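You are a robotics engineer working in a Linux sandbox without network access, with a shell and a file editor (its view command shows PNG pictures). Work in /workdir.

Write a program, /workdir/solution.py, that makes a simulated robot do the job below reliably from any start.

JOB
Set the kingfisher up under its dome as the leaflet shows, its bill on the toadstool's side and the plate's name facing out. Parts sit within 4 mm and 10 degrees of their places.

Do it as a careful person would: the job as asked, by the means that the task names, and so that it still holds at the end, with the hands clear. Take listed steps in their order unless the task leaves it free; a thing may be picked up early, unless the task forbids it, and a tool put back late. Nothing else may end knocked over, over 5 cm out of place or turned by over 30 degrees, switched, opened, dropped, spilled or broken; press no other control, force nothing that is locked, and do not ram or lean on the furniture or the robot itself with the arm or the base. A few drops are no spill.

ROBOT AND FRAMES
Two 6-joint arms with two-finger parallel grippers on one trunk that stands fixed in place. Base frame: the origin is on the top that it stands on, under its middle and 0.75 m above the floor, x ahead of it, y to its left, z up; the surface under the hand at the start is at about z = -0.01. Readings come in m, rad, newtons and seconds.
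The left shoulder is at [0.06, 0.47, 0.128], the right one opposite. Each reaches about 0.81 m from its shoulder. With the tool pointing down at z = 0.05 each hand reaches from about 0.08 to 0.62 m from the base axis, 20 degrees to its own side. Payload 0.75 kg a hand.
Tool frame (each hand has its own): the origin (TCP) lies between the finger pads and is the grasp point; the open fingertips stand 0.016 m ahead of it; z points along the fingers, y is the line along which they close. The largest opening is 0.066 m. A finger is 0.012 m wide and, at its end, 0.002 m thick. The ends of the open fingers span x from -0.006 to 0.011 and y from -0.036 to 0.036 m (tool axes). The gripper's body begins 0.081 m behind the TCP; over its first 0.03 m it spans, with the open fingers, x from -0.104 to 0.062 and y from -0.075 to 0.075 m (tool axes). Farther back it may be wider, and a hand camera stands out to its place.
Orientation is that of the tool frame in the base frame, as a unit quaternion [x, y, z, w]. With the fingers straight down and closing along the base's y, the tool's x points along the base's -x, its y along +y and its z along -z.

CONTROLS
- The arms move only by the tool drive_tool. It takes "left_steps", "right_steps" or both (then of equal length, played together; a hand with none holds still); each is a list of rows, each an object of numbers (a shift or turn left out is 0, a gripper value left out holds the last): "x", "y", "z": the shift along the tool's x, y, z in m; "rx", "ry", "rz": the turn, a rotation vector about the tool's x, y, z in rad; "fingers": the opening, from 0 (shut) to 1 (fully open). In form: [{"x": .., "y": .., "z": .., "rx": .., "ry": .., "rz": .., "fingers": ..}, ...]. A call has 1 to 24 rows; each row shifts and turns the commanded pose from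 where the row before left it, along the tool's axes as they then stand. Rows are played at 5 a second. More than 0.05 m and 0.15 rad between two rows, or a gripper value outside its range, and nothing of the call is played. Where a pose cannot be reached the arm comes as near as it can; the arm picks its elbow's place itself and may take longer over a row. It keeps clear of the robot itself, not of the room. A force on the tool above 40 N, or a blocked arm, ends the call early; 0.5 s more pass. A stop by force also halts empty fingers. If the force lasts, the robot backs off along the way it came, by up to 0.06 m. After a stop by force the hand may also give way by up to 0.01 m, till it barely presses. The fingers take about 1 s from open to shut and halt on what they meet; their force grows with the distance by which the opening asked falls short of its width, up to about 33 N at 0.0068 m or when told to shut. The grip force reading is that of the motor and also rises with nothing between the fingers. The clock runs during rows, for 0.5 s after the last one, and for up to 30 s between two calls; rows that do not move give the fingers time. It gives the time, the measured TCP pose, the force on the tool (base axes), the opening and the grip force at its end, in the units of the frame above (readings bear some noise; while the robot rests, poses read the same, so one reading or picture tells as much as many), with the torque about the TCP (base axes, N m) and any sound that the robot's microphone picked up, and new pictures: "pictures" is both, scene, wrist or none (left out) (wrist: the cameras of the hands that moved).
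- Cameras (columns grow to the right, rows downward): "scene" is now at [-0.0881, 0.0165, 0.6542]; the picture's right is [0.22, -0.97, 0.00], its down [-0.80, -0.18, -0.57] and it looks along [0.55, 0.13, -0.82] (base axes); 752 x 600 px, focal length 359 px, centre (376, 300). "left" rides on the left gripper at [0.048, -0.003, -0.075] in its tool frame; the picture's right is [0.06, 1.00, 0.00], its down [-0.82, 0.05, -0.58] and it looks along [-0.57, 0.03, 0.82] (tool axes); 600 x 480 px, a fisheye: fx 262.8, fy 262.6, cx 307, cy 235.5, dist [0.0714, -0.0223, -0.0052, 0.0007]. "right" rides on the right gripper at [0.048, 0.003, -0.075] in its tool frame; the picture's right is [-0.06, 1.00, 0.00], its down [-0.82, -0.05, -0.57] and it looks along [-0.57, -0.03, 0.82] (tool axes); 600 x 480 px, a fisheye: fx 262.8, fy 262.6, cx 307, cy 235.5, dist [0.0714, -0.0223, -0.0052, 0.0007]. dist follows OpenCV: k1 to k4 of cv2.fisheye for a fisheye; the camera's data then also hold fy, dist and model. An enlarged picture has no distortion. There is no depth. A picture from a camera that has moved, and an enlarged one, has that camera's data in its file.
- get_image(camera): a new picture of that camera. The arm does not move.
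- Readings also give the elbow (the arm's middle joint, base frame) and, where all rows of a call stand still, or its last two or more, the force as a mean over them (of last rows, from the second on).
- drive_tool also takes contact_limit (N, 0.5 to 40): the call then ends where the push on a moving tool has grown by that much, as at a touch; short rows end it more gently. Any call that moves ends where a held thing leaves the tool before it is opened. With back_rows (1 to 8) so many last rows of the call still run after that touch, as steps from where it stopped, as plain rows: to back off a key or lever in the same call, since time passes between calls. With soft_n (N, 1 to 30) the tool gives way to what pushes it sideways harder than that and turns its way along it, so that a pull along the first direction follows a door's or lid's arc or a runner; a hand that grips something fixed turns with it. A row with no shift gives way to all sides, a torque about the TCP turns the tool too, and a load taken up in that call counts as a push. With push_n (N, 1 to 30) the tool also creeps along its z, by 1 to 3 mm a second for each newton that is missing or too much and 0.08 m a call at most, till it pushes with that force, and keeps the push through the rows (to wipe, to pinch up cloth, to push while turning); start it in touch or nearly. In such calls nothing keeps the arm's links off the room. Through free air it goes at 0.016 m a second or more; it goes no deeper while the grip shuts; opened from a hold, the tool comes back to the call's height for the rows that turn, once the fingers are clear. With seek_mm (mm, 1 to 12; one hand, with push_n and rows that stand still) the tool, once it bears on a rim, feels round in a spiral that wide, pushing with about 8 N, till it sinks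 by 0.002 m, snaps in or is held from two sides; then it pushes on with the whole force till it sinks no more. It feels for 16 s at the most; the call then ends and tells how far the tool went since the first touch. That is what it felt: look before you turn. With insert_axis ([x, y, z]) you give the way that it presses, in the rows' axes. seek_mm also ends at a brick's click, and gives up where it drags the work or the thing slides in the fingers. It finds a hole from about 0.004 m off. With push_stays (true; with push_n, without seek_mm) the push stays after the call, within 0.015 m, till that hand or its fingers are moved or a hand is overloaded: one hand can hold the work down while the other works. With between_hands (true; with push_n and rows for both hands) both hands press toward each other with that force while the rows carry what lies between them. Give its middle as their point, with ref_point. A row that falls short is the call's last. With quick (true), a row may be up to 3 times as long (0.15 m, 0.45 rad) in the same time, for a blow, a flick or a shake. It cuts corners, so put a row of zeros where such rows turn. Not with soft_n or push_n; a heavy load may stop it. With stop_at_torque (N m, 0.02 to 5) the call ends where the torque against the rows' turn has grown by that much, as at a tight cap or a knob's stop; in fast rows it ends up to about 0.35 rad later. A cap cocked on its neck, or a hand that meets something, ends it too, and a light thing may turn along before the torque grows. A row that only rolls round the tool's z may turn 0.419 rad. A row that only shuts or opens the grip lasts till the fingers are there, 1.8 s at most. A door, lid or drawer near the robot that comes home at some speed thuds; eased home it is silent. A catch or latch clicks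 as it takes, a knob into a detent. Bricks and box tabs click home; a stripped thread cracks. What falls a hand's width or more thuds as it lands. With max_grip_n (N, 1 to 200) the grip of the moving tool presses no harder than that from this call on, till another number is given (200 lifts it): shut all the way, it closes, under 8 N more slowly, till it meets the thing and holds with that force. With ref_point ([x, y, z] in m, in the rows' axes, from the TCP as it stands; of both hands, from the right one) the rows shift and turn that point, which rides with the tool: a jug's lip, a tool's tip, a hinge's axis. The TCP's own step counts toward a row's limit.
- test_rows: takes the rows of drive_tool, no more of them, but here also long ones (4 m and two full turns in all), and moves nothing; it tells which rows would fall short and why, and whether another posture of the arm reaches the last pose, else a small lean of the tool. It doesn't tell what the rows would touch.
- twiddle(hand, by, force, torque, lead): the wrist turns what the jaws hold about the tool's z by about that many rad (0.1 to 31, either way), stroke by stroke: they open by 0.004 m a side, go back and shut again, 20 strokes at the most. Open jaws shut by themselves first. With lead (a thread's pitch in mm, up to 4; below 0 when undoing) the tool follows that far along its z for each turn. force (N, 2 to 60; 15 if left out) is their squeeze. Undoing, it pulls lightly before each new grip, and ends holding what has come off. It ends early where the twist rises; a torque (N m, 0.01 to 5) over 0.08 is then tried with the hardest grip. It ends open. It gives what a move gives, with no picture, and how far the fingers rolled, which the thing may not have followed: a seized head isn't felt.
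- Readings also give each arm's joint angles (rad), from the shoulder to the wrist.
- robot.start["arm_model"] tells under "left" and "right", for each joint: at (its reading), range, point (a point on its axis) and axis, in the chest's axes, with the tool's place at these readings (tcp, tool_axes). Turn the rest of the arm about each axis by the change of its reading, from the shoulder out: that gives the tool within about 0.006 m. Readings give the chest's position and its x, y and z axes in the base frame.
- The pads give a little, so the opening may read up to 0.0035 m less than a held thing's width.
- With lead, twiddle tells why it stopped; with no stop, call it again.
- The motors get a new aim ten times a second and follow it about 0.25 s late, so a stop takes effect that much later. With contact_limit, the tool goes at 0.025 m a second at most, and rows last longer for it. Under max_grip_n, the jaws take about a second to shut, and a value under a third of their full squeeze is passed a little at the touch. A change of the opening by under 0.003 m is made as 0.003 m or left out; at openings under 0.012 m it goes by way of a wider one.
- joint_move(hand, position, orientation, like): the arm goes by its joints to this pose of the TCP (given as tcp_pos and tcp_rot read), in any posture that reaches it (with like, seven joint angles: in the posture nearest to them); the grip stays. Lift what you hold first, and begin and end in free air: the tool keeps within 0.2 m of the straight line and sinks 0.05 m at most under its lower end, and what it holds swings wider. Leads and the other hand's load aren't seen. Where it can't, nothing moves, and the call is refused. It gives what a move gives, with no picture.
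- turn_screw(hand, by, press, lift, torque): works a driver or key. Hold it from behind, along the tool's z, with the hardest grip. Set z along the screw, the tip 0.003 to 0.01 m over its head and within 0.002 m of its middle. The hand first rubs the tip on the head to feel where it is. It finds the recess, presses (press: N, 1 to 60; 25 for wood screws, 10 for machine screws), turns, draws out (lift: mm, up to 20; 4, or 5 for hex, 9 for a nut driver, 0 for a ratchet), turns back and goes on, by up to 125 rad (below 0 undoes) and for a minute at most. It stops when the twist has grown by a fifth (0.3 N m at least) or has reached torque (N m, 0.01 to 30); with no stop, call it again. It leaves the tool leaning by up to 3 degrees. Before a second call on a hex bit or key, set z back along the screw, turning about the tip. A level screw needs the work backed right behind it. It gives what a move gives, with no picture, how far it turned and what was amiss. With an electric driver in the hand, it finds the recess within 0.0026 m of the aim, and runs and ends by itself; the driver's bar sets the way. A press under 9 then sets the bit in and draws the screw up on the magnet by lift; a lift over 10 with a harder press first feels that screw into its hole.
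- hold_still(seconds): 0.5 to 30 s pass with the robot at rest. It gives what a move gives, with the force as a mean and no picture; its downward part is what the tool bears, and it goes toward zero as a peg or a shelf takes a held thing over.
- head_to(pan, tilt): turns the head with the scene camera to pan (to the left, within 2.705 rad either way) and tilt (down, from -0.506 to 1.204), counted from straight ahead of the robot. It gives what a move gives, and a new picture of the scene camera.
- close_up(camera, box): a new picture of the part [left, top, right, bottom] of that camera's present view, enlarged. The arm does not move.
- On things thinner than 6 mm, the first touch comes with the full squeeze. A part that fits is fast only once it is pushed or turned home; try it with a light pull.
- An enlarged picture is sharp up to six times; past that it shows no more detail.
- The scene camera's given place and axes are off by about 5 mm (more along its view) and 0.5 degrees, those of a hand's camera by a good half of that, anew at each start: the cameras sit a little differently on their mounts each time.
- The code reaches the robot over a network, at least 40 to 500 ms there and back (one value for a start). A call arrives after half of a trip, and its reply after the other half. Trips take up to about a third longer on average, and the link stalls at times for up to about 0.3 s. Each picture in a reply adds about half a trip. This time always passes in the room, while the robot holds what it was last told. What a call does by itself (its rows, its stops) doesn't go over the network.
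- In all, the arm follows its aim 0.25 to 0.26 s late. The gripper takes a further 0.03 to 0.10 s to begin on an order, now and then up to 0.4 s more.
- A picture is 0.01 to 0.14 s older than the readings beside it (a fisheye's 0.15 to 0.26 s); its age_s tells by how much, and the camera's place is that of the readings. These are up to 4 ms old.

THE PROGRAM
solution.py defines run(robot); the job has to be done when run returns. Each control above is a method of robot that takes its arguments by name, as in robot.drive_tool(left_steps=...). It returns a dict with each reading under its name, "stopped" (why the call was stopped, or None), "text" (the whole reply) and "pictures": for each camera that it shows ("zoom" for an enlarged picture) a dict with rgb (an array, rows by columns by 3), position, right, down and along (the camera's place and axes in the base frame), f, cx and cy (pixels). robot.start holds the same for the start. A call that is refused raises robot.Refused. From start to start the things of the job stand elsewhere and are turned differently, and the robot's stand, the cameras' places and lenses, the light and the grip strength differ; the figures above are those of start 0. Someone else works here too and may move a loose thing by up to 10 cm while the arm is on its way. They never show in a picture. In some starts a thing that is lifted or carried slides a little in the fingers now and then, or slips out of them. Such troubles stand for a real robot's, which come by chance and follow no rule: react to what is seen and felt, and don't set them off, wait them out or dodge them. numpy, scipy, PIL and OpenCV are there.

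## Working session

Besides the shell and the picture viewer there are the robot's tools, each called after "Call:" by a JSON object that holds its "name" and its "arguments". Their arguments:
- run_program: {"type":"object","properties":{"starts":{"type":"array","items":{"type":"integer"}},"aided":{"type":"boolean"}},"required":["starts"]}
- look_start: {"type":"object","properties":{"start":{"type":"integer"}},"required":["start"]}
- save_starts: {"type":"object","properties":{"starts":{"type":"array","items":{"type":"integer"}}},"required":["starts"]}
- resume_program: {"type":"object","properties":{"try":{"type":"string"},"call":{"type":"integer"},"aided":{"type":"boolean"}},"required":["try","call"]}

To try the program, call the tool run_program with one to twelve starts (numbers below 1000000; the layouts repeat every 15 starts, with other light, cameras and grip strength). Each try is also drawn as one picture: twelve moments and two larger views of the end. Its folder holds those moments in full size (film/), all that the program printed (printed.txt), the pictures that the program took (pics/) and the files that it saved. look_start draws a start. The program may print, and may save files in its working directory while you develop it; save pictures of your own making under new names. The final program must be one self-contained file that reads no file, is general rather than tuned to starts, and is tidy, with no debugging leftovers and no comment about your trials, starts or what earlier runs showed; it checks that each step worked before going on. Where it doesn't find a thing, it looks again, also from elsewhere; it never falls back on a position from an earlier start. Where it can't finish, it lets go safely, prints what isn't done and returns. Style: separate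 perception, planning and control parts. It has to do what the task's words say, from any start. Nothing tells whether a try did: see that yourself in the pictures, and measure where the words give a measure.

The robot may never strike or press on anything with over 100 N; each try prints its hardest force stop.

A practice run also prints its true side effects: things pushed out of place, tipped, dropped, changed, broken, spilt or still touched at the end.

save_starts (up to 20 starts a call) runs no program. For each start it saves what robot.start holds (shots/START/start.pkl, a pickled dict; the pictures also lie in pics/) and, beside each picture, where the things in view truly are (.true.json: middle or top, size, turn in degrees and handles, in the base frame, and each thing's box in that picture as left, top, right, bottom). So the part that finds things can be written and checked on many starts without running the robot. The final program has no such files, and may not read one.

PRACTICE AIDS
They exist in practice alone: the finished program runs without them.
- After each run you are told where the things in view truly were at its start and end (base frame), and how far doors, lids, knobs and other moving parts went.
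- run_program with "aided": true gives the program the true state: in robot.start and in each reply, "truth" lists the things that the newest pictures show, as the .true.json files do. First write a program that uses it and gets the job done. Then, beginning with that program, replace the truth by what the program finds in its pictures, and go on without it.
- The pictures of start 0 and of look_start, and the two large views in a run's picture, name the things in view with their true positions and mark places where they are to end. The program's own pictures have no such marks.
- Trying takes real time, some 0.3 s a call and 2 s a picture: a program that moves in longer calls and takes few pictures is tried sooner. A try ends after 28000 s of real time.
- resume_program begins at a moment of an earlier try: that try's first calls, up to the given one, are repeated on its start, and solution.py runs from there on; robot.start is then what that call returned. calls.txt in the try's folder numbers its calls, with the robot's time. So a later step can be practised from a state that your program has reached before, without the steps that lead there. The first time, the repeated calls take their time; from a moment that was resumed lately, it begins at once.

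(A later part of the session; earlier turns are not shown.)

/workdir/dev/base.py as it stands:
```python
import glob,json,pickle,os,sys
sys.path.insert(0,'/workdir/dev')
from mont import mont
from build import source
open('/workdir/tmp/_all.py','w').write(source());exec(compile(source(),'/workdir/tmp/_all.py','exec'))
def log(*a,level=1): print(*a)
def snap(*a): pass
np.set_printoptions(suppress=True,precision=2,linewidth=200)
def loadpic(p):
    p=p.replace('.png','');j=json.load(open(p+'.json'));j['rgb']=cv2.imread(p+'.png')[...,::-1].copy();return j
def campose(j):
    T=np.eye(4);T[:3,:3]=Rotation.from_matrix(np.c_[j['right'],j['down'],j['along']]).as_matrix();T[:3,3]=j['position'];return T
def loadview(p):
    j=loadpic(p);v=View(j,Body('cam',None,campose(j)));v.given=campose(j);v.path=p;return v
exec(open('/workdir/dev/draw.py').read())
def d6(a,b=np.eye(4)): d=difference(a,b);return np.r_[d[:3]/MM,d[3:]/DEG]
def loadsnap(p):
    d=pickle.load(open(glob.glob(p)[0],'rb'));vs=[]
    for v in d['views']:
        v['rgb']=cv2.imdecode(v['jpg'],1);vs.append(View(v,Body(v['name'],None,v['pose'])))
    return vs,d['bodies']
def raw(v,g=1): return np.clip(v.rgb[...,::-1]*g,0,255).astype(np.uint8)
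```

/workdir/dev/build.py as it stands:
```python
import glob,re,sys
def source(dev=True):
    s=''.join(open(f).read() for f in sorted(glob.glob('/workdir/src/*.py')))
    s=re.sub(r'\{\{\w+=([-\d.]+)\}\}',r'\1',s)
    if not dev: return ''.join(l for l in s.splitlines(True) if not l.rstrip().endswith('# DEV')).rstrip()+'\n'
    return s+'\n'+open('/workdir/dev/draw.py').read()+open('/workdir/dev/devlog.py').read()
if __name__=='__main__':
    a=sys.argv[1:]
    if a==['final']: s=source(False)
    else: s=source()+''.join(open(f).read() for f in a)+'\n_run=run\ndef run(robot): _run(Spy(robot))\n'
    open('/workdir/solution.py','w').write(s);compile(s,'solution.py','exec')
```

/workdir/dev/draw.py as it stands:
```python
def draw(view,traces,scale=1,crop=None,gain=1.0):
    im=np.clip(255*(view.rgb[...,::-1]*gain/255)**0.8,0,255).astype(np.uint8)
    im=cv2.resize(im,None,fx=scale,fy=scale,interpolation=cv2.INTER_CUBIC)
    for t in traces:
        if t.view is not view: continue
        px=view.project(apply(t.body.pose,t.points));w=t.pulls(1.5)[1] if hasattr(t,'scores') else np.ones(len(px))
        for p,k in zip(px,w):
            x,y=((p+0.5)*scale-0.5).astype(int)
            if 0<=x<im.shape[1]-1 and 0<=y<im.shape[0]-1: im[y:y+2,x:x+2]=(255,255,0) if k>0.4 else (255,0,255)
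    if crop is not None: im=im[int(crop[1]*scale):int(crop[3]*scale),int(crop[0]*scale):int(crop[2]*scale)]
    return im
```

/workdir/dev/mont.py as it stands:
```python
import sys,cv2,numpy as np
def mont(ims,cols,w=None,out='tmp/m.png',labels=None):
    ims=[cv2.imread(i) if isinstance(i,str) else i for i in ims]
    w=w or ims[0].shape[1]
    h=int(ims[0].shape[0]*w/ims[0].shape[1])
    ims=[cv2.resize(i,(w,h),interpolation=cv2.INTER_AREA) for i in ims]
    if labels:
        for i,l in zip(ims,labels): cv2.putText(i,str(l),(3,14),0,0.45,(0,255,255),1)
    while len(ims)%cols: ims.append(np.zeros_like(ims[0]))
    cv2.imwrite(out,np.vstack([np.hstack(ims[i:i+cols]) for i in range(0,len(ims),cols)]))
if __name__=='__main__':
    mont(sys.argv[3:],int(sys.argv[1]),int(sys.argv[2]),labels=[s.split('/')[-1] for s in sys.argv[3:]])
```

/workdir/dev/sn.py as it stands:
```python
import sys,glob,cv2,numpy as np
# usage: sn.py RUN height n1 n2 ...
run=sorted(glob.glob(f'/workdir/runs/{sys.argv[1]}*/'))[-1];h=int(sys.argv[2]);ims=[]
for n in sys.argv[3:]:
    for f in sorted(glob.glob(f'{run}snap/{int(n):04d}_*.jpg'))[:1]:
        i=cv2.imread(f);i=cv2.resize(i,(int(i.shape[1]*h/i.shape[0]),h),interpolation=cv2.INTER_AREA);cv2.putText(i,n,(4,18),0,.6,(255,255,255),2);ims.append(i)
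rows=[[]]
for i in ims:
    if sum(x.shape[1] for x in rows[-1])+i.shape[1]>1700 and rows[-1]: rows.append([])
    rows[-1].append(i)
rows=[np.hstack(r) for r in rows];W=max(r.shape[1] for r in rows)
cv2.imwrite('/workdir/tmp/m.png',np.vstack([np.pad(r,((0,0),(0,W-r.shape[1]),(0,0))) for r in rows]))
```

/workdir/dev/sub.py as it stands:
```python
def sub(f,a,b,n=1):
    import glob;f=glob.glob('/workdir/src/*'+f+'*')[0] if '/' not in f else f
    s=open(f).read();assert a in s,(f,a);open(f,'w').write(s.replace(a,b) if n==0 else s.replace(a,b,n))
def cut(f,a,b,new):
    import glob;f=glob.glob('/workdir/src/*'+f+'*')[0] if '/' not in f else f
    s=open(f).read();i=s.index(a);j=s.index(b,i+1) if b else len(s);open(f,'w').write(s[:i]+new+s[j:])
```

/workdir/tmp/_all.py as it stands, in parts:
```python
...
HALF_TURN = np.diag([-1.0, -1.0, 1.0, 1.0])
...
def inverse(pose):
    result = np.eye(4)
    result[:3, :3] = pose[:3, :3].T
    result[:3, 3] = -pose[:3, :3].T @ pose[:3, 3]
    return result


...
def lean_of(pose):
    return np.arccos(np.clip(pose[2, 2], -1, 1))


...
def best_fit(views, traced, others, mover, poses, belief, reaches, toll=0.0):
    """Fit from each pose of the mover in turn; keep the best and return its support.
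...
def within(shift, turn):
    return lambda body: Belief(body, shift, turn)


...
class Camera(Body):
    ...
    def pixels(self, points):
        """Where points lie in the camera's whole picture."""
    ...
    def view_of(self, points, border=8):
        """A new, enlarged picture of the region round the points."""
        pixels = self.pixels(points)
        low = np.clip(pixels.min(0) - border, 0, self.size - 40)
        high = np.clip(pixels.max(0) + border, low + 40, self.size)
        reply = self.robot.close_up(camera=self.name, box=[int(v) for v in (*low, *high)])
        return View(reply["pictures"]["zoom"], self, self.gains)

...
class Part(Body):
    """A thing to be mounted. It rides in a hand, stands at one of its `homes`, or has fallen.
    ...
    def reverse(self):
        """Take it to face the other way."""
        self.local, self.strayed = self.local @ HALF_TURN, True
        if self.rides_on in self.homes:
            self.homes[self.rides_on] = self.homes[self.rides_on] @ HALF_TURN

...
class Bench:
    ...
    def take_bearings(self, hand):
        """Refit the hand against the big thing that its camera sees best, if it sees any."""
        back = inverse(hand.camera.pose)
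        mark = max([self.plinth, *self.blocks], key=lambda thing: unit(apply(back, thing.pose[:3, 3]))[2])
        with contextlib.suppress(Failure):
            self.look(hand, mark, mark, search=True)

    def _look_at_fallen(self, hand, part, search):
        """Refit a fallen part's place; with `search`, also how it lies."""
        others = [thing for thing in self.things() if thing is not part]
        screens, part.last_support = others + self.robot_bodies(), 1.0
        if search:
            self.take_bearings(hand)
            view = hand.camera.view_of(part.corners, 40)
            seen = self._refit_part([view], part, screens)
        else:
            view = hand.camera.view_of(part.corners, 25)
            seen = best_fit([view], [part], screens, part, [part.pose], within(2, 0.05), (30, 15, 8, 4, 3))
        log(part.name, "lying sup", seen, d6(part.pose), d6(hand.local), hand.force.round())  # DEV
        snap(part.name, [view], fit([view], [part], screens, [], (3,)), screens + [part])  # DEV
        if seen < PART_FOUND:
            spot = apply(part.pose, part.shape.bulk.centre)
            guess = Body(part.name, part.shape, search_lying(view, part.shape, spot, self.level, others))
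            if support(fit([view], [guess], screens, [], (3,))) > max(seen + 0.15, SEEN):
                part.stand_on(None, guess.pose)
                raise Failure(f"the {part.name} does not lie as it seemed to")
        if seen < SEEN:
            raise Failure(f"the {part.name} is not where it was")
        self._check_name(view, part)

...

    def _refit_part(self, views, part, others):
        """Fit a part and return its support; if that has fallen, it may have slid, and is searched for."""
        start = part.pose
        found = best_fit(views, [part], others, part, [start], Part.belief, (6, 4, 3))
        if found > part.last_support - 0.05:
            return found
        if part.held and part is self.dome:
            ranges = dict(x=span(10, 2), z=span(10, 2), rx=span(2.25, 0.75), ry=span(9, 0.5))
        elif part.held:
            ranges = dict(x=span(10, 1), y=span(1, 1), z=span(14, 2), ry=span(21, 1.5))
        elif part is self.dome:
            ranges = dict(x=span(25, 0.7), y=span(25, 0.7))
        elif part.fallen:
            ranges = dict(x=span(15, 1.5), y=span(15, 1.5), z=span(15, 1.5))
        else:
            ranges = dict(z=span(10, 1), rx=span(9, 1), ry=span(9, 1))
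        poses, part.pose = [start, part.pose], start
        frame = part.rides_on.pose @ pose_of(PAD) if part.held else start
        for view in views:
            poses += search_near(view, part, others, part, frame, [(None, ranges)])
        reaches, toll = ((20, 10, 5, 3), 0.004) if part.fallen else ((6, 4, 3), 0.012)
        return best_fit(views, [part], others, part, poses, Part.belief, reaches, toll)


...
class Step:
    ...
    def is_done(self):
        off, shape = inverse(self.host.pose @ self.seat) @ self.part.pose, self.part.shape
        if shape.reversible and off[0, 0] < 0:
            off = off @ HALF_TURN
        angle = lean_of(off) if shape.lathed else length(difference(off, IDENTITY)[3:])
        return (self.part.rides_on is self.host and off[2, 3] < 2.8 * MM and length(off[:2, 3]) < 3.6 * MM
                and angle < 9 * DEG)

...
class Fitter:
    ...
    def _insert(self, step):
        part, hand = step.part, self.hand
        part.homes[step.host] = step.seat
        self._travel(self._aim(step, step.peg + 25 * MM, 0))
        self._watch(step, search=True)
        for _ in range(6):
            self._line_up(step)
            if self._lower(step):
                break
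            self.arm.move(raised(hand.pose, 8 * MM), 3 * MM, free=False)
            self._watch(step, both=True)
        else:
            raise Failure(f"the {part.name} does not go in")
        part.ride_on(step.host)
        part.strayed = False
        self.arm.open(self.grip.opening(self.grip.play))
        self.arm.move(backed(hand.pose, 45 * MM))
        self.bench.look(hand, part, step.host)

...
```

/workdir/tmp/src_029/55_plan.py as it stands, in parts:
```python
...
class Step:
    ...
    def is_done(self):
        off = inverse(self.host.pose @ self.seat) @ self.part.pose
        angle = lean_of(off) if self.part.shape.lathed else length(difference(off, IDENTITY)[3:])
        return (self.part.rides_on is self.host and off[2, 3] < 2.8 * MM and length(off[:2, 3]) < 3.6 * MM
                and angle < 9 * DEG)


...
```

```bash
cd /workdir && grep -n -i "drop" dev/mock.py | cut -c1-260; grep "shows stump" runs/m0_mock/log.txt | head -3 | cut -c1-150; python3 dev/build.py; (OMP_NUM_THREADS=1 M=0 ONLY=0 timeout 560 python3 dev/mock.py 3 drop:stump:2 2>&1 | tail -4 | cut -c1-300) & (OMP_NUM_THREADS=1 M=1 ONLY=5 timeout 560 python3 dev/mock.py 5 drop:plate:3 2>&1 | tail -4 | cut -c1-300); wait
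```

```text
2:events: move:NAME:call:dx:dy   drop:NAME:nthcall[:yaw]   slide:NAME:nthcall:mm   jam:NAME"""
80:                if e[0] in('drop','slide') and p.name.startswith(e[1]) and int(e[2])==s.since:
[39 0s] shows stump bird block 0.01 [246.3 453.2  16.6   0.8  -1.2 -90.2]
[41 0s] shows stump None 0.88 [163.9 430.4  12.4 -42.8 -83.7   6.9]
[50 0s] shows stump None 0.88 [163.9 430.4  12.4 -42.8 -83.7   6.9]
The kingfisher stands under its dome.
[1, 1, 1, 1, 1, 1, 0] 151 calls 69 s
== m1_mock
 | 16 plate l12 #0.15 t10  <31:the held thing left the tool> | 47 plate l12 #3.11 t88  (60:lay down)- <65:the plate is not in its place> | 80 plate l12 #1.43 t48 lvv- <109:the plate is not in its place> | 121 plate l12 #0.16 t20 lvv+
The kingfisher stands under its dome.
[1, 0, 0, 0, 0, 0, 0] 183 calls 88 s
== m0_mock
 | 16 stump l12 #0.09 t18  <30:the held thing left the tool> | 45 stump l12 #3.11 t-96  (58:lay down)- <64:the stump is not in its place> | 78 stump l12 #3.07 t-96  (91:lay down)- <96:the stump is not in its place> | 111 stump l12 #3.08 t96  (125:lay down)- <130:the stump is not in its place> | 145 
```

```bash
cd /workdir && python3 dev/build.py tmp/exp7b.py; python3 -m py_compile solution.py; cp -r src tmp/src_033
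```

```text
(no output)
```

Call:
{"name": "run_program", "arguments": {"starts": [1,3,5,9,11,13], "aided": true}}

```text
start 1: the program ran to its end; ended at 430 s after 256 calls; force stops 0; side effects: none; picture: runs/033_start1/film.png
truly, at the start (base frame, m): stump middle [0.248, 0.455, 0.03], turned -90.0 degrees; bulrush middle [0.367, 0.389, 0.064], turned -94.0 degrees; bulrush middle [0.363, 0.329, 0.064], turned -94.0 degrees; toadstool middle [0.36, 0.269, 0.031], turned -94.0 degrees; wired kingfisher middle [0.248, 0.395, 0.049], turned -90.0 degrees; kingfisher plate middle [0.248, 0.305, 0.026], turned -90.0 degrees; knobbed dome middle [0.272, -0.092, 0.092], turned -129.0 degrees; groundwork block middle [0.363, 0.329, 0.009], turned -94.0 degrees; bird block middle [0.248, 0.38, 0.009], turned -90.0 degrees; kingfisher leaflet middle [0.617, 0.22, 0.13], turned -111.0 degrees; mossy plinth middle [0.333, 0.118, 0.012], turned -92.0 degrees
truly, at the end (base frame, m): stump middle [0.332, 0.112, 0.036], turned -93.0 degrees; bulrush middle [0.367, 0.389, 0.064], turned -94.0 degrees; bulrush middle [0.363, 0.329, 0.064], turned -94.0 degrees; toadstool middle [0.36, 0.269, 0.031], turned -94.0 degrees; wired kingfisher middle [0.163, 0.403, 0.015], turned -69.0 degrees; kingfisher plate middle [0.262, 0.208, -0.001], turned 124.0 degrees; knobbed dome middle [0.272, -0.092, 0.092], turned -129.0 degrees; bird block middle [0.248, 0.38, 0.009], turned -91.0 degrees; groundwork block middle [0.363, 0.329, 0.009], turned -94.0 degrees
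[1, 0, 0, 0, 0, 0]

start 3: the program ran to its end; ended at 439 s after 227 calls; force stops 0; side effects: kf bird is still touched; picture: runs/033_start3/film.png
truly, at the start (base frame, m): stump middle [0.24, 0.448, 0.024], turned -94.0 degrees; bulrush middle [0.377, 0.404, 0.058], turned -94.0 degrees; bulrush middle [0.373, 0.344, 0.058], turned -94.0 degrees; toadstool middle [0.369, 0.285, 0.025], turned -94.0 degrees; wired kingfisher middle [0.236, 0.389, 0.043], turned -94.0 degrees; kingfisher plate middle [0.229, 0.298, 0.02], turned -94.0 degrees; knobbed dome middle [0.268, -0.046, 0.086], turned -85.0 degrees; groundwork block middle [0.373, 0.344, 0.003], turned -94.0 degrees; bird block middle [0.234, 0.373, 0.003], turned -94.0 degrees; mossy plinth middle [0.335, 0.143, 0.006], turned -92.0 degrees; kingfisher leaflet middle [0.569, 0.126, 0.124], turned -84.0 degrees
truly, at the end (base frame, m): stump middle [0.335, 0.137, 0.03], turned -91.0 degrees; bulrush middle [0.377, 0.404, 0.058], turned -94.0 degrees; bulrush middle [0.373, 0.344, 0.058], turned -94.0 degrees; toadstool middle [0.369, 0.285, 0.025], turned -94.0 degrees; wired kingfisher middle [0.166, 0.427, 0.014], turned -60.0 degrees; kingfisher plate middle [0.257, 0.145, 0.019], turned -91.0 degrees; knobbed dome middle [0.268, -0.046, 0.086], turned -85.0 degrees; bird block middle [0.233, 0.373, 0.003], turned -94.0 degrees; groundwork block middle [0.373, 0.344, 0.003], turned -94.0 degrees
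[1, 0, 0, 0, 0, 1]

start 5: the program ran to its end; ended at 1527 s after 452 calls; force stops 0; side effects: none; picture: runs/033_start5/film.png
truly, at the start (base frame, m): stump middle [0.28, 0.462, 0.027], turned -100.0 degrees; bulrush middle [0.388, 0.435, 0.062], turned -86.0 degrees; bulrush middle [0.393, 0.375, 0.062], turned -86.0 degrees; toadstool middle [0.397, 0.315, 0.028], turned -86.0 degrees; wired kingfisher middle [0.27, 0.403, 0.047], turned -100.0 degrees; kingfisher plate middle [0.255, 0.314, 0.023], turned -100.0 degrees; knobbed dome middle [0.181, -0.064, 0.089], turned -85.0 degrees; groundwork block middle [0.393, 0.375, 0.007], turned -86.0 degrees; bird block middle [0.268, 0.388, 0.007], turned -100.0 degrees; kingfisher leaflet middle [0.588, 0.16, 0.127], turned -85.0 degrees
truly, at the end (base frame, m): stump middle [0.336, 0.112, 0.033], turned -93.0 degrees; bulrush middle [0.388, 0.435, 0.062], turned -86.0 degrees; bulrush middle [0.393, 0.375, 0.062], turned -86.0 degrees; toadstool middle [0.397, 0.315, 0.028], turned -86.0 degrees; wired kingfisher middle [0.157, 0.411, 0.004], turned -70.0 degrees; kingfisher plate middle [0.28, 0.3, 0.023], turned -100.0 degrees; knobbed dome middle [0.181, -0.064, 0.089], turned -85.0 degrees; bird block middle [0.293, 0.374, 0.007], turned -100.0 degrees; groundwork block middle [0.393, 0.375, 0.007], turned -86.0 degrees
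solution.py:718: RuntimeWarning: overflow encountered in cast
  return cv2.remap(image, pixels.astype(np.float32), None, cv2.INTER_LINEAR)
[1, 0, 0, 0, 0, 0]

start 9: the program ran to its end; ended at 593 s after 327 calls; force stops 0; side effects: none; picture: runs/033_start9/film.png
truly, at the start (base frame, m): stump middle [0.22, 0.447, 0.026], turned -97.0 degrees; bulrush middle [0.387, 0.37, 0.06], turned -130.0 degrees; bulrush middle [0.348, 0.324, 0.06], turned -130.0 degrees; toadstool middle [0.309, 0.278, 0.027], turned -130.0 degrees; wired kingfisher middle [0.213, 0.388, 0.045], turned -97.0 degrees; kingfisher plate middle [0.203, 0.298, 0.022], turned -97.0 degrees; knobbed dome middle [0.262, -0.104, 0.088], turned -126.0 degrees; bird block middle [0.212, 0.373, 0.005], turned -97.0 degrees; groundwork block middle [0.348, 0.324, 0.005], turned -130.0 degrees; mossy plinth middle [0.334, 0.132, 0.008], turned -92.0 degrees; kingfisher leaflet middle [0.578, 0.14, 0.126], turned -93.0 degrees
truly, at the end (base frame, m): stump middle [0.333, 0.126, 0.032], turned -92.0 degrees; bulrush middle [0.387, 0.37, 0.06], turned -130.0 degrees; bulrush middle [0.348, 0.324, 0.06], turned -130.0 degrees; toadstool middle [0.309, 0.278, 0.027], turned -130.0 degrees; wired kingfisher middle [0.333, 0.11, 0.083], turned 88.0 degrees; kingfisher plate middle [0.256, 0.135, 0.021], turned -92.0 degrees; knobbed dome middle [0.262, -0.104, 0.088], turned -126.0 degrees; bird block middle [0.212, 0.372, 0.005], turned -97.0 degrees; groundwork block middle [0.348, 0.324, 0.005], turned -130.0 degrees
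[1, 0, 0, 0, 1, 1]

start 11: the program ran to its end; ended at 745 s after 379 calls; force stops 0; side effects: none; picture: runs/033_start11/film.png
truly, at the start (base frame, m): stump middle [0.206, 0.464, 0.025], turned -82.0 degrees; bulrush middle [0.336, 0.422, 0.06], turned -87.0 degrees; bulrush middle [0.339, 0.363, 0.06], turned -87.0 degrees; toadstool middle [0.342, 0.303, 0.026], turned -87.0 degrees; wired kingfisher middle [0.213, 0.405, 0.045], turned -82.0 degrees; kingfisher plate middle [0.225, 0.315, 0.021], turned -82.0 degrees; knobbed dome middle [0.284, -0.04, 0.087], turned -81.0 degrees; groundwork block middle [0.339, 0.363, 0.005], turned -87.0 degrees; bird block middle [0.215, 0.39, 0.005], turned -82.0 degrees; kingfisher leaflet middle [0.593, 0.25, 0.125], turned -79.0 degrees; mossy plinth middle [0.284, 0.156, 0.008], turned -84.0 degrees
truly, at the end (base frame, m): stump middle [0.182, 0.461, 0.008], turned -172.0 degrees; bulrush middle [0.336, 0.422, 0.06], turned -87.0 degrees; bulrush middle [0.339, 0.363, 0.06], turned -87.0 degrees; toadstool middle [0.342, 0.303, 0.026], turned -87.0 degrees; wired kingfisher middle [0.238, 0.412, 0.045], turned -81.0 degrees; kingfisher plate middle [0.451, 0.082, 0.016], turned -75.0 degrees; knobbed dome middle [0.284, -0.04, 0.087], turned -81.0 degrees; bird block middle [0.241, 0.397, 0.005], turned -81.0 degrees; groundwork block middle [0.339, 0.363, 0.005], turned -87.0 degrees; kingfisher leaflet middle [0.593, 0.25, 0.125], turned -79.0 degrees
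[0, 0, 0, 0, 0, 0]

start 13: the program ran to its end; ended at 559 s after 295 calls; force stops 0; side effects: none; picture: runs/033_start13/film.png
truly, at the start (base frame, m): stump middle [0.139, 0.291, 0.028], turned -103.0 degrees; bulrush middle [0.319, 0.295, 0.062], turned -53.0 degrees; bulrush middle [0.355, 0.247, 0.062], turned -53.0 degrees; toadstool middle [0.392, 0.199, 0.029], turned -53.0 degrees; wired kingfisher middle [0.126, 0.234, 0.047], turned -103.0 degrees; kingfisher plate middle [0.106, 0.145, 0.024], turned -103.0 degrees; knobbed dome middle [0.236, -0.162, 0.09], turned -79.0 degrees; groundwork block middle [0.355, 0.247, 0.007], turned -53.0 degrees; bird block middle [0.122, 0.218, 0.007], turned -103.0 degrees
truly, at the end (base frame, m): stump middle [0.316, 0.025, 0.034], turned -88.0 degrees; bulrush middle [0.319, 0.295, 0.062], turned -53.0 degrees; bulrush middle [0.355, 0.247, 0.062], turned -53.0 degrees; toadstool middle [0.392, 0.199, 0.029], turned -53.0 degrees; wired kingfisher middle [0.316, 0.009, 0.085], turned 92.0 degrees; kingfisher plate middle [0.238, 0.028, 0.023], turned -87.0 degrees; knobbed dome middle [0.236, -0.162, 0.09], turned -79.0 degrees; groundwork block middle [0.355, 0.247, 0.007], turned -53.0 degrees
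[1, 0, 0, 0, 1, 1]
```

```bash
cd /workdir && dev/sq 033 | cut -c1-1100; for s in 9 13; do grep "RESULT stump True" runs/033_start$s/log.txt; done
```

```text
== 033_start1
 | 16 stump l12 #0.09 t18  <35:DROPPED> | 48 stump l12 #0.09 t18 lvvv+ | 91 bird l12 #0.08 t20  <94:bird not where it was> | 106 bird l12 #0.12 t10  <124:DROPPED> <139:there no way to take bird>x5 (175:GAVE UP) | 179 plate l12 #0.14 t10  <203:DROPPED> <216:there no way to take plate>x5 (252:GAVE UP)
== 033_start11
 | 24 bird_b l12 #0.46 t20  | 47 stump l12 #0.12 t18  <66:DROPPED> <80:there no way to take stump>x5 (116:GAVE UP) | 120 plate l12 #0.22 t10  <143:DROPPED> | 157 plate l12 #3.01 t88  (174:lay down)- <179:plate not in its place> | 194 plate l12 #1.90 t48  <202:plate not where it was> | 214 plate l12 #2.21 t48  <222:plate does not lie as it seemed to> | 234 plate l12 #2.25 t-40  <242:plate does not lie as it seemed to> | 257 plate l12 #2.51 t48  <265:plate does not lie as it seemed to> | 280 plate l12 #2.53 t-40  <297:fingers do not get round plate> | 309 plate l12 #2.81 t48  <314:plate not where it was> | 326 plate l12 #2.84 t-40  <334:plate does not lie as it seemed to> | 346 plate l12 #3.10 t-88  (368:lay down)- <373:plate not in its place> (373:GAVE UP)
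== 033_start13
 | 16 stump l12 #0.09 t18  <35:DROPPED> | 50 stump l12 #1.84 t64 lvvv+ | 85 bird_b l12 #0.53 t10  | 109 bird l12 #0.81 t-10  <129:DROPPED> | 146 bird l12 #0.21 t40 llvv+ | 197 plate l12 #0.19 t10  <214:DROPPED> | 229 plate l12 #0.21 t24  <234:plate's name on its other side> | 246 plate l12 #0.14 t24 llvv+
== 033_start3
 | 16 stump l12 #0.09 t18  <36:DROPPED> | 51 stump l12 #0.10 t24 lvvv+ | 91 bird l12 #0.21 t0  <109:DROPPED> <124:there no way to take bird>x5 (160:GAVE UP) | 164 plate l12 #0.16 t0  <181:DROPPED> | 195 plate l12 #0.12 t8 lvvv+
== 033_start5
 | 16 stump l12 #0.09 t18  <36:DROPPED> | 51 stump l12 #0.81 t-48 lvvv+ | 87 bird l12 #0.08 t20  <106:DROPPED>ssss <161:bird not to be seen>x5 (373:GAVE UP) | 377 bird_b l12 #0.08 t10  | 399 plate l12 #0.88 t0  <402:plate not where it was> <412:there no way to take plate>x5 (448:GAVE UP)
== 033_start9
 | 16 stump l12 #0.13 t28  <38:DROPPED> | 53 stump l12 #2.70 t176  (67:lay down)- <74:stump not in its place> | 89 stump l12 #1.71 t56 lvvvv+ | 127 bird l12 #0.22 t0  <148:DROPPED> | 177 bird l12 #3.46 t-96  (190:lay down)- <195:bird not in its place> | 209 bird l12 #0.30 t-40 llvvv+ | 258 plate l12 #0.14 t30  <276:DROPPED> | 290 plate l12 #0.14 t16 lvv+
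[125 243s] RESULT stump True [ -0.    0.    0.   -0.1   0.2 179.9]
[83 147s] RESULT stump True [  -0.     0.1   -0.     0.1   -0.9 -180. ]
```

```bash
cd /workdir && python3 - <<'E'
import sys; sys.path.insert(0,'dev')
from sub import *
sub('70_job','''        part, hand = step.part, self.hand
        part.homes[step.host] = step.seat
''','''        part, hand = step.part, self.hand
        if part.shape.reversible and step.seat[0, 0] < 0:
            part.reverse()
            step = replace(step, seat=step.seat @ HALF_TURN)
        part.homes[step.host] = step.seat
''')
sub('55_plan','''        off, shape = inverse(self.host.pose @ self.seat) @ self.part.pose, self.part.shape
        if shape.reversible and off[0, 0] < 0:
            off = off @ HALF_TURN
        angle = lean_of(off) if shape.lathed else''','''        off = inverse(self.host.pose @ self.seat) @ self.part.pose
        angle = lean_of(off) if self.part.shape.lathed else''')
E
W=140 dev/lg 033_start11 186 246 "plate (lying|None)|FAIL" ; python3 dev/sn.py 033_start11 300 192 199 202 219 222 242
```

```text
189 shows plate None 0.00 [262.4 254.4 17.9 -60.1 -75.2 -57.8]
192 shows plate None 0.86 [470.7 164.3 10.8 -80.4 62.2 81.8]
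199 plate lying sup 0.63 [463.1 162.1 16.5 -56.3 -71.9 -58.3] [7.7 -8.4 -14.1 0.1 5 -2.2] [-3 2 0]
202 plate lying sup 0.40 [461.9 163.7 23.1 -56.3 -71.9 -58.3] [5 -8.3 -15.3 -0.1 5 -2.1] [-7 5 2]
202 FAILURE the plate is not where it was
212 shows plate None 0.85 [470.7 164.3 10.8 -58.3 -75.4 -56.3]
219 plate lying sup 0.69 [464 154.6 1 -60.1 -76.8 -55.9] [7 -9 -14.4 0.5 5 -2.5] [-1 -1 3]
222 plate lying sup 0.10 [463.5 152.7 1.7 -60.1 -76.8 -55.9] [5.7 -8.7 -15.1 0.5 5 -2.4] [-7 4 3]
222 FAILURE the plate does not lie as it seemed to
232 shows plate None 0.85 [470 164.1 11.6 -58.9 -75.4 -56.8]
239 plate lying sup 0.77 [459.4 146.1 12.6 -60.4 -72.9 -62] [-9.6 12.4 -3.7 -0.3 -5 -1.5] [-2 0 1]
242 plate lying sup 0.06 [461.2 146.4 13.5 -60.4 -72.9 -62] [-8.2 12.6 -5.9 -0.5 -5.1 -1.1] [-7 4 2]
242 FAILURE the plate does not lie as it seemed to
```

View /workdir/tmp/m.png

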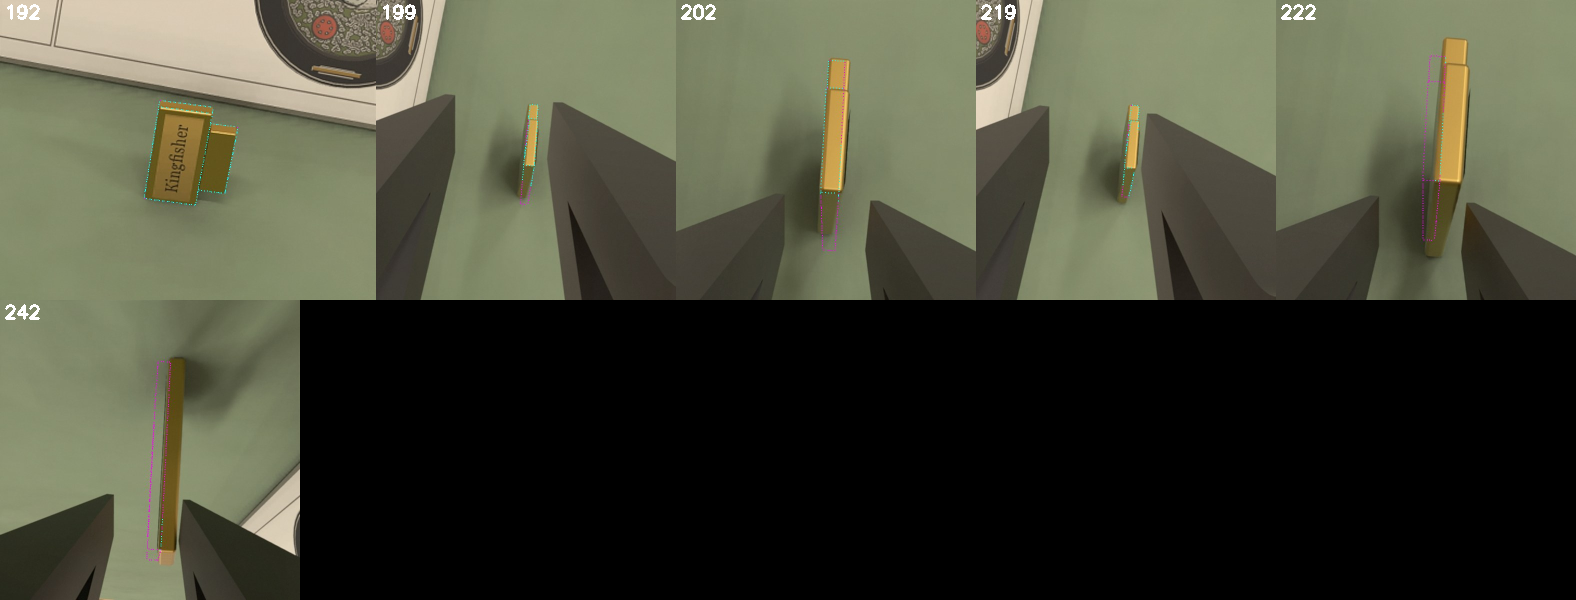

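```bash
cd /workdir && python3 - <<'E'
import sys; sys.path.insert(0,'dev')
from sub import *
sub('45_bench','''            self.take_bearings(hand)
            view = hand.camera.view_of(part.corners, 40)
            seen = self._refit_part([view], part, screens)
        else:
            view = hand.camera.view_of(part.corners, 25)
            seen = best_fit([view], [part], screens, part, [part.pose], within(2, 0.05), (30, 15, 8, 4, 3))
''','''            self.take_bearings(hand)
        view = hand.camera.view_of(part.corners, 40 if search else 25)
        seen = self._refit_part([view], part, screens, Part.belief if search else within(2, 0.1))
''')
sub('45_bench','def _refit_part(self, views, part, others):','def _refit_part(self, views, part, others, belief=Part.belief):')
sub('45_bench','[start], Part.belief, (6, 4, 3))','[start], belief, (6, 4, 3))')
sub('45_bench','poses, Part.belief, reaches, toll)','poses, belief, reaches, toll)')
sub('35_search','cv2.remap(image, pixels.astype(np.float32), None','cv2.remap(image, np.float32(np.clip(pixels, -1e4, 1e4)), None')
E
grep -n "Part.belief" src/*; W=140 dev/lg 033_start5 106 162 "bird None|FAIL|NOTE" | head; python3 dev/mont.py 2 750 $(ls runs/033_start5/pics/*scene.png | sed -n 5p) $(ls runs/033_start1/snap/02*whole.jpg | head -1)
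```

```text
src/45_bench.py:231:        seen = self._refit_part([view], part, screens, Part.belief if search else within(2, 0.1))
src/45_bench.py:264:    def _refit_part(self, views, part, others, belief=Part.belief):
106 FAILURE DROPPED
119 shows bird None 0.43 [135.4 394.8 -0.7 -81.2 38.4 -65.5]
119 NOTE survey failed
126 shows bird None 0.42 [132.3 394.9 1.1 -82.2 39.6 -65]
129 shows bird None 0.37 [132.8 396.9 8 -89.3 45.2 -61.4]
129 NOTE survey failed
136 shows bird None 0.36 [137.3 396 8.2 -90.2 45.2 -60.8]
139 shows bird None 0.32 [180.3 412.6 1.4 1.7 -42.4 71.3]
141 shows bird None 0.43 [136.8 394 -1.5 -80.9 38.1 -65.8]
141 NOTE survey failed
```

View /workdir/tmp/m.png

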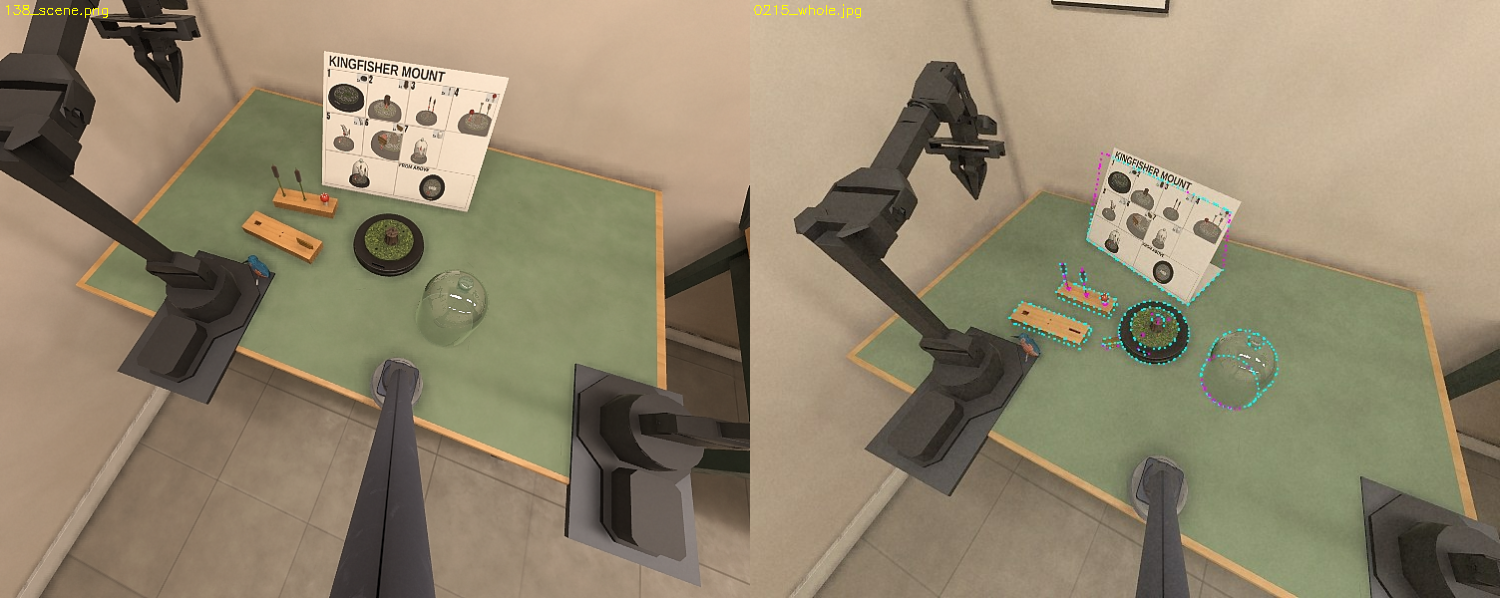

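```bash
cd /workdir && python3 dev/build.py; (OMP_NUM_THREADS=1 M=0 ONLY=04 timeout 560 python3 dev/mock.py 3 drop:stump:2 2>&1 | tail -4 | cut -c1-700) & (OMP_NUM_THREADS=1 M=1 timeout 560 python3 dev/mock.py 7 2>&1 | tail -4 | cut -c1-400); wait; grep RESULT runs/m0_mock/log.txt | tail -2; python3 dev/build.py; python3 dev/lint.py | tail -3; python3 dev/build.py
```

```text
The kingfisher stands under its dome.
[1, 1, 1, 1, 1, 1, 1] 251 calls 85 s
== m1_mock
 | 16 stump l12 #0.23 t8 lvvv+ | 50 bulrus l12 #0.01 t25 lvvv+ | 83 bulrus l12 #0.01 t25 lvvv+ | 113 toadst l12 #0.12 t20 lvvv+ | 143 bird l12 #0.04 t20 lvvv+ | 181 plate l12 #0.18 t10 lvv+ | 209 dome l12 #0.26 t-55 lvv+
The kingfisher stands under its dome.
[1, 1, 1, 1, 1, 0, 0] 332 calls 145 s
== m0_mock
 | 16 stump l12 #0.09 t18  <30:the held thing left the tool> | 45 stump l12 #3.11 t-96  (58:lay down)- <64:the stump is not in its place> | 78 stump l12 #3.07 t-96  (91:lay down)- <96:the stump is not in its place> | 111 stump l12 #0.95 t-56 lvvv- <147:the stump is not in its place> | 158 stump l12 #0.09 t18 lvvv+ | 193 bulrus l12 #0.01 t25 lvvv+ | 229 bulrus l12 #0.01 t25 lvvv+ | 259 toadst l12 #0.11 t20 lvvv+ | 289 bird l12 #0.08 t20 lvvv+
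[287 0s] RESULT toadstool True [ -0.   -0.    0.2   0.3   0.  -30. ]
[328 0s] RESULT bird True [ 0.   0.   0.1 -0.1  0.2  0. ]
unused ['run', '_']
seen_from {'eye'}
undefined set()
```

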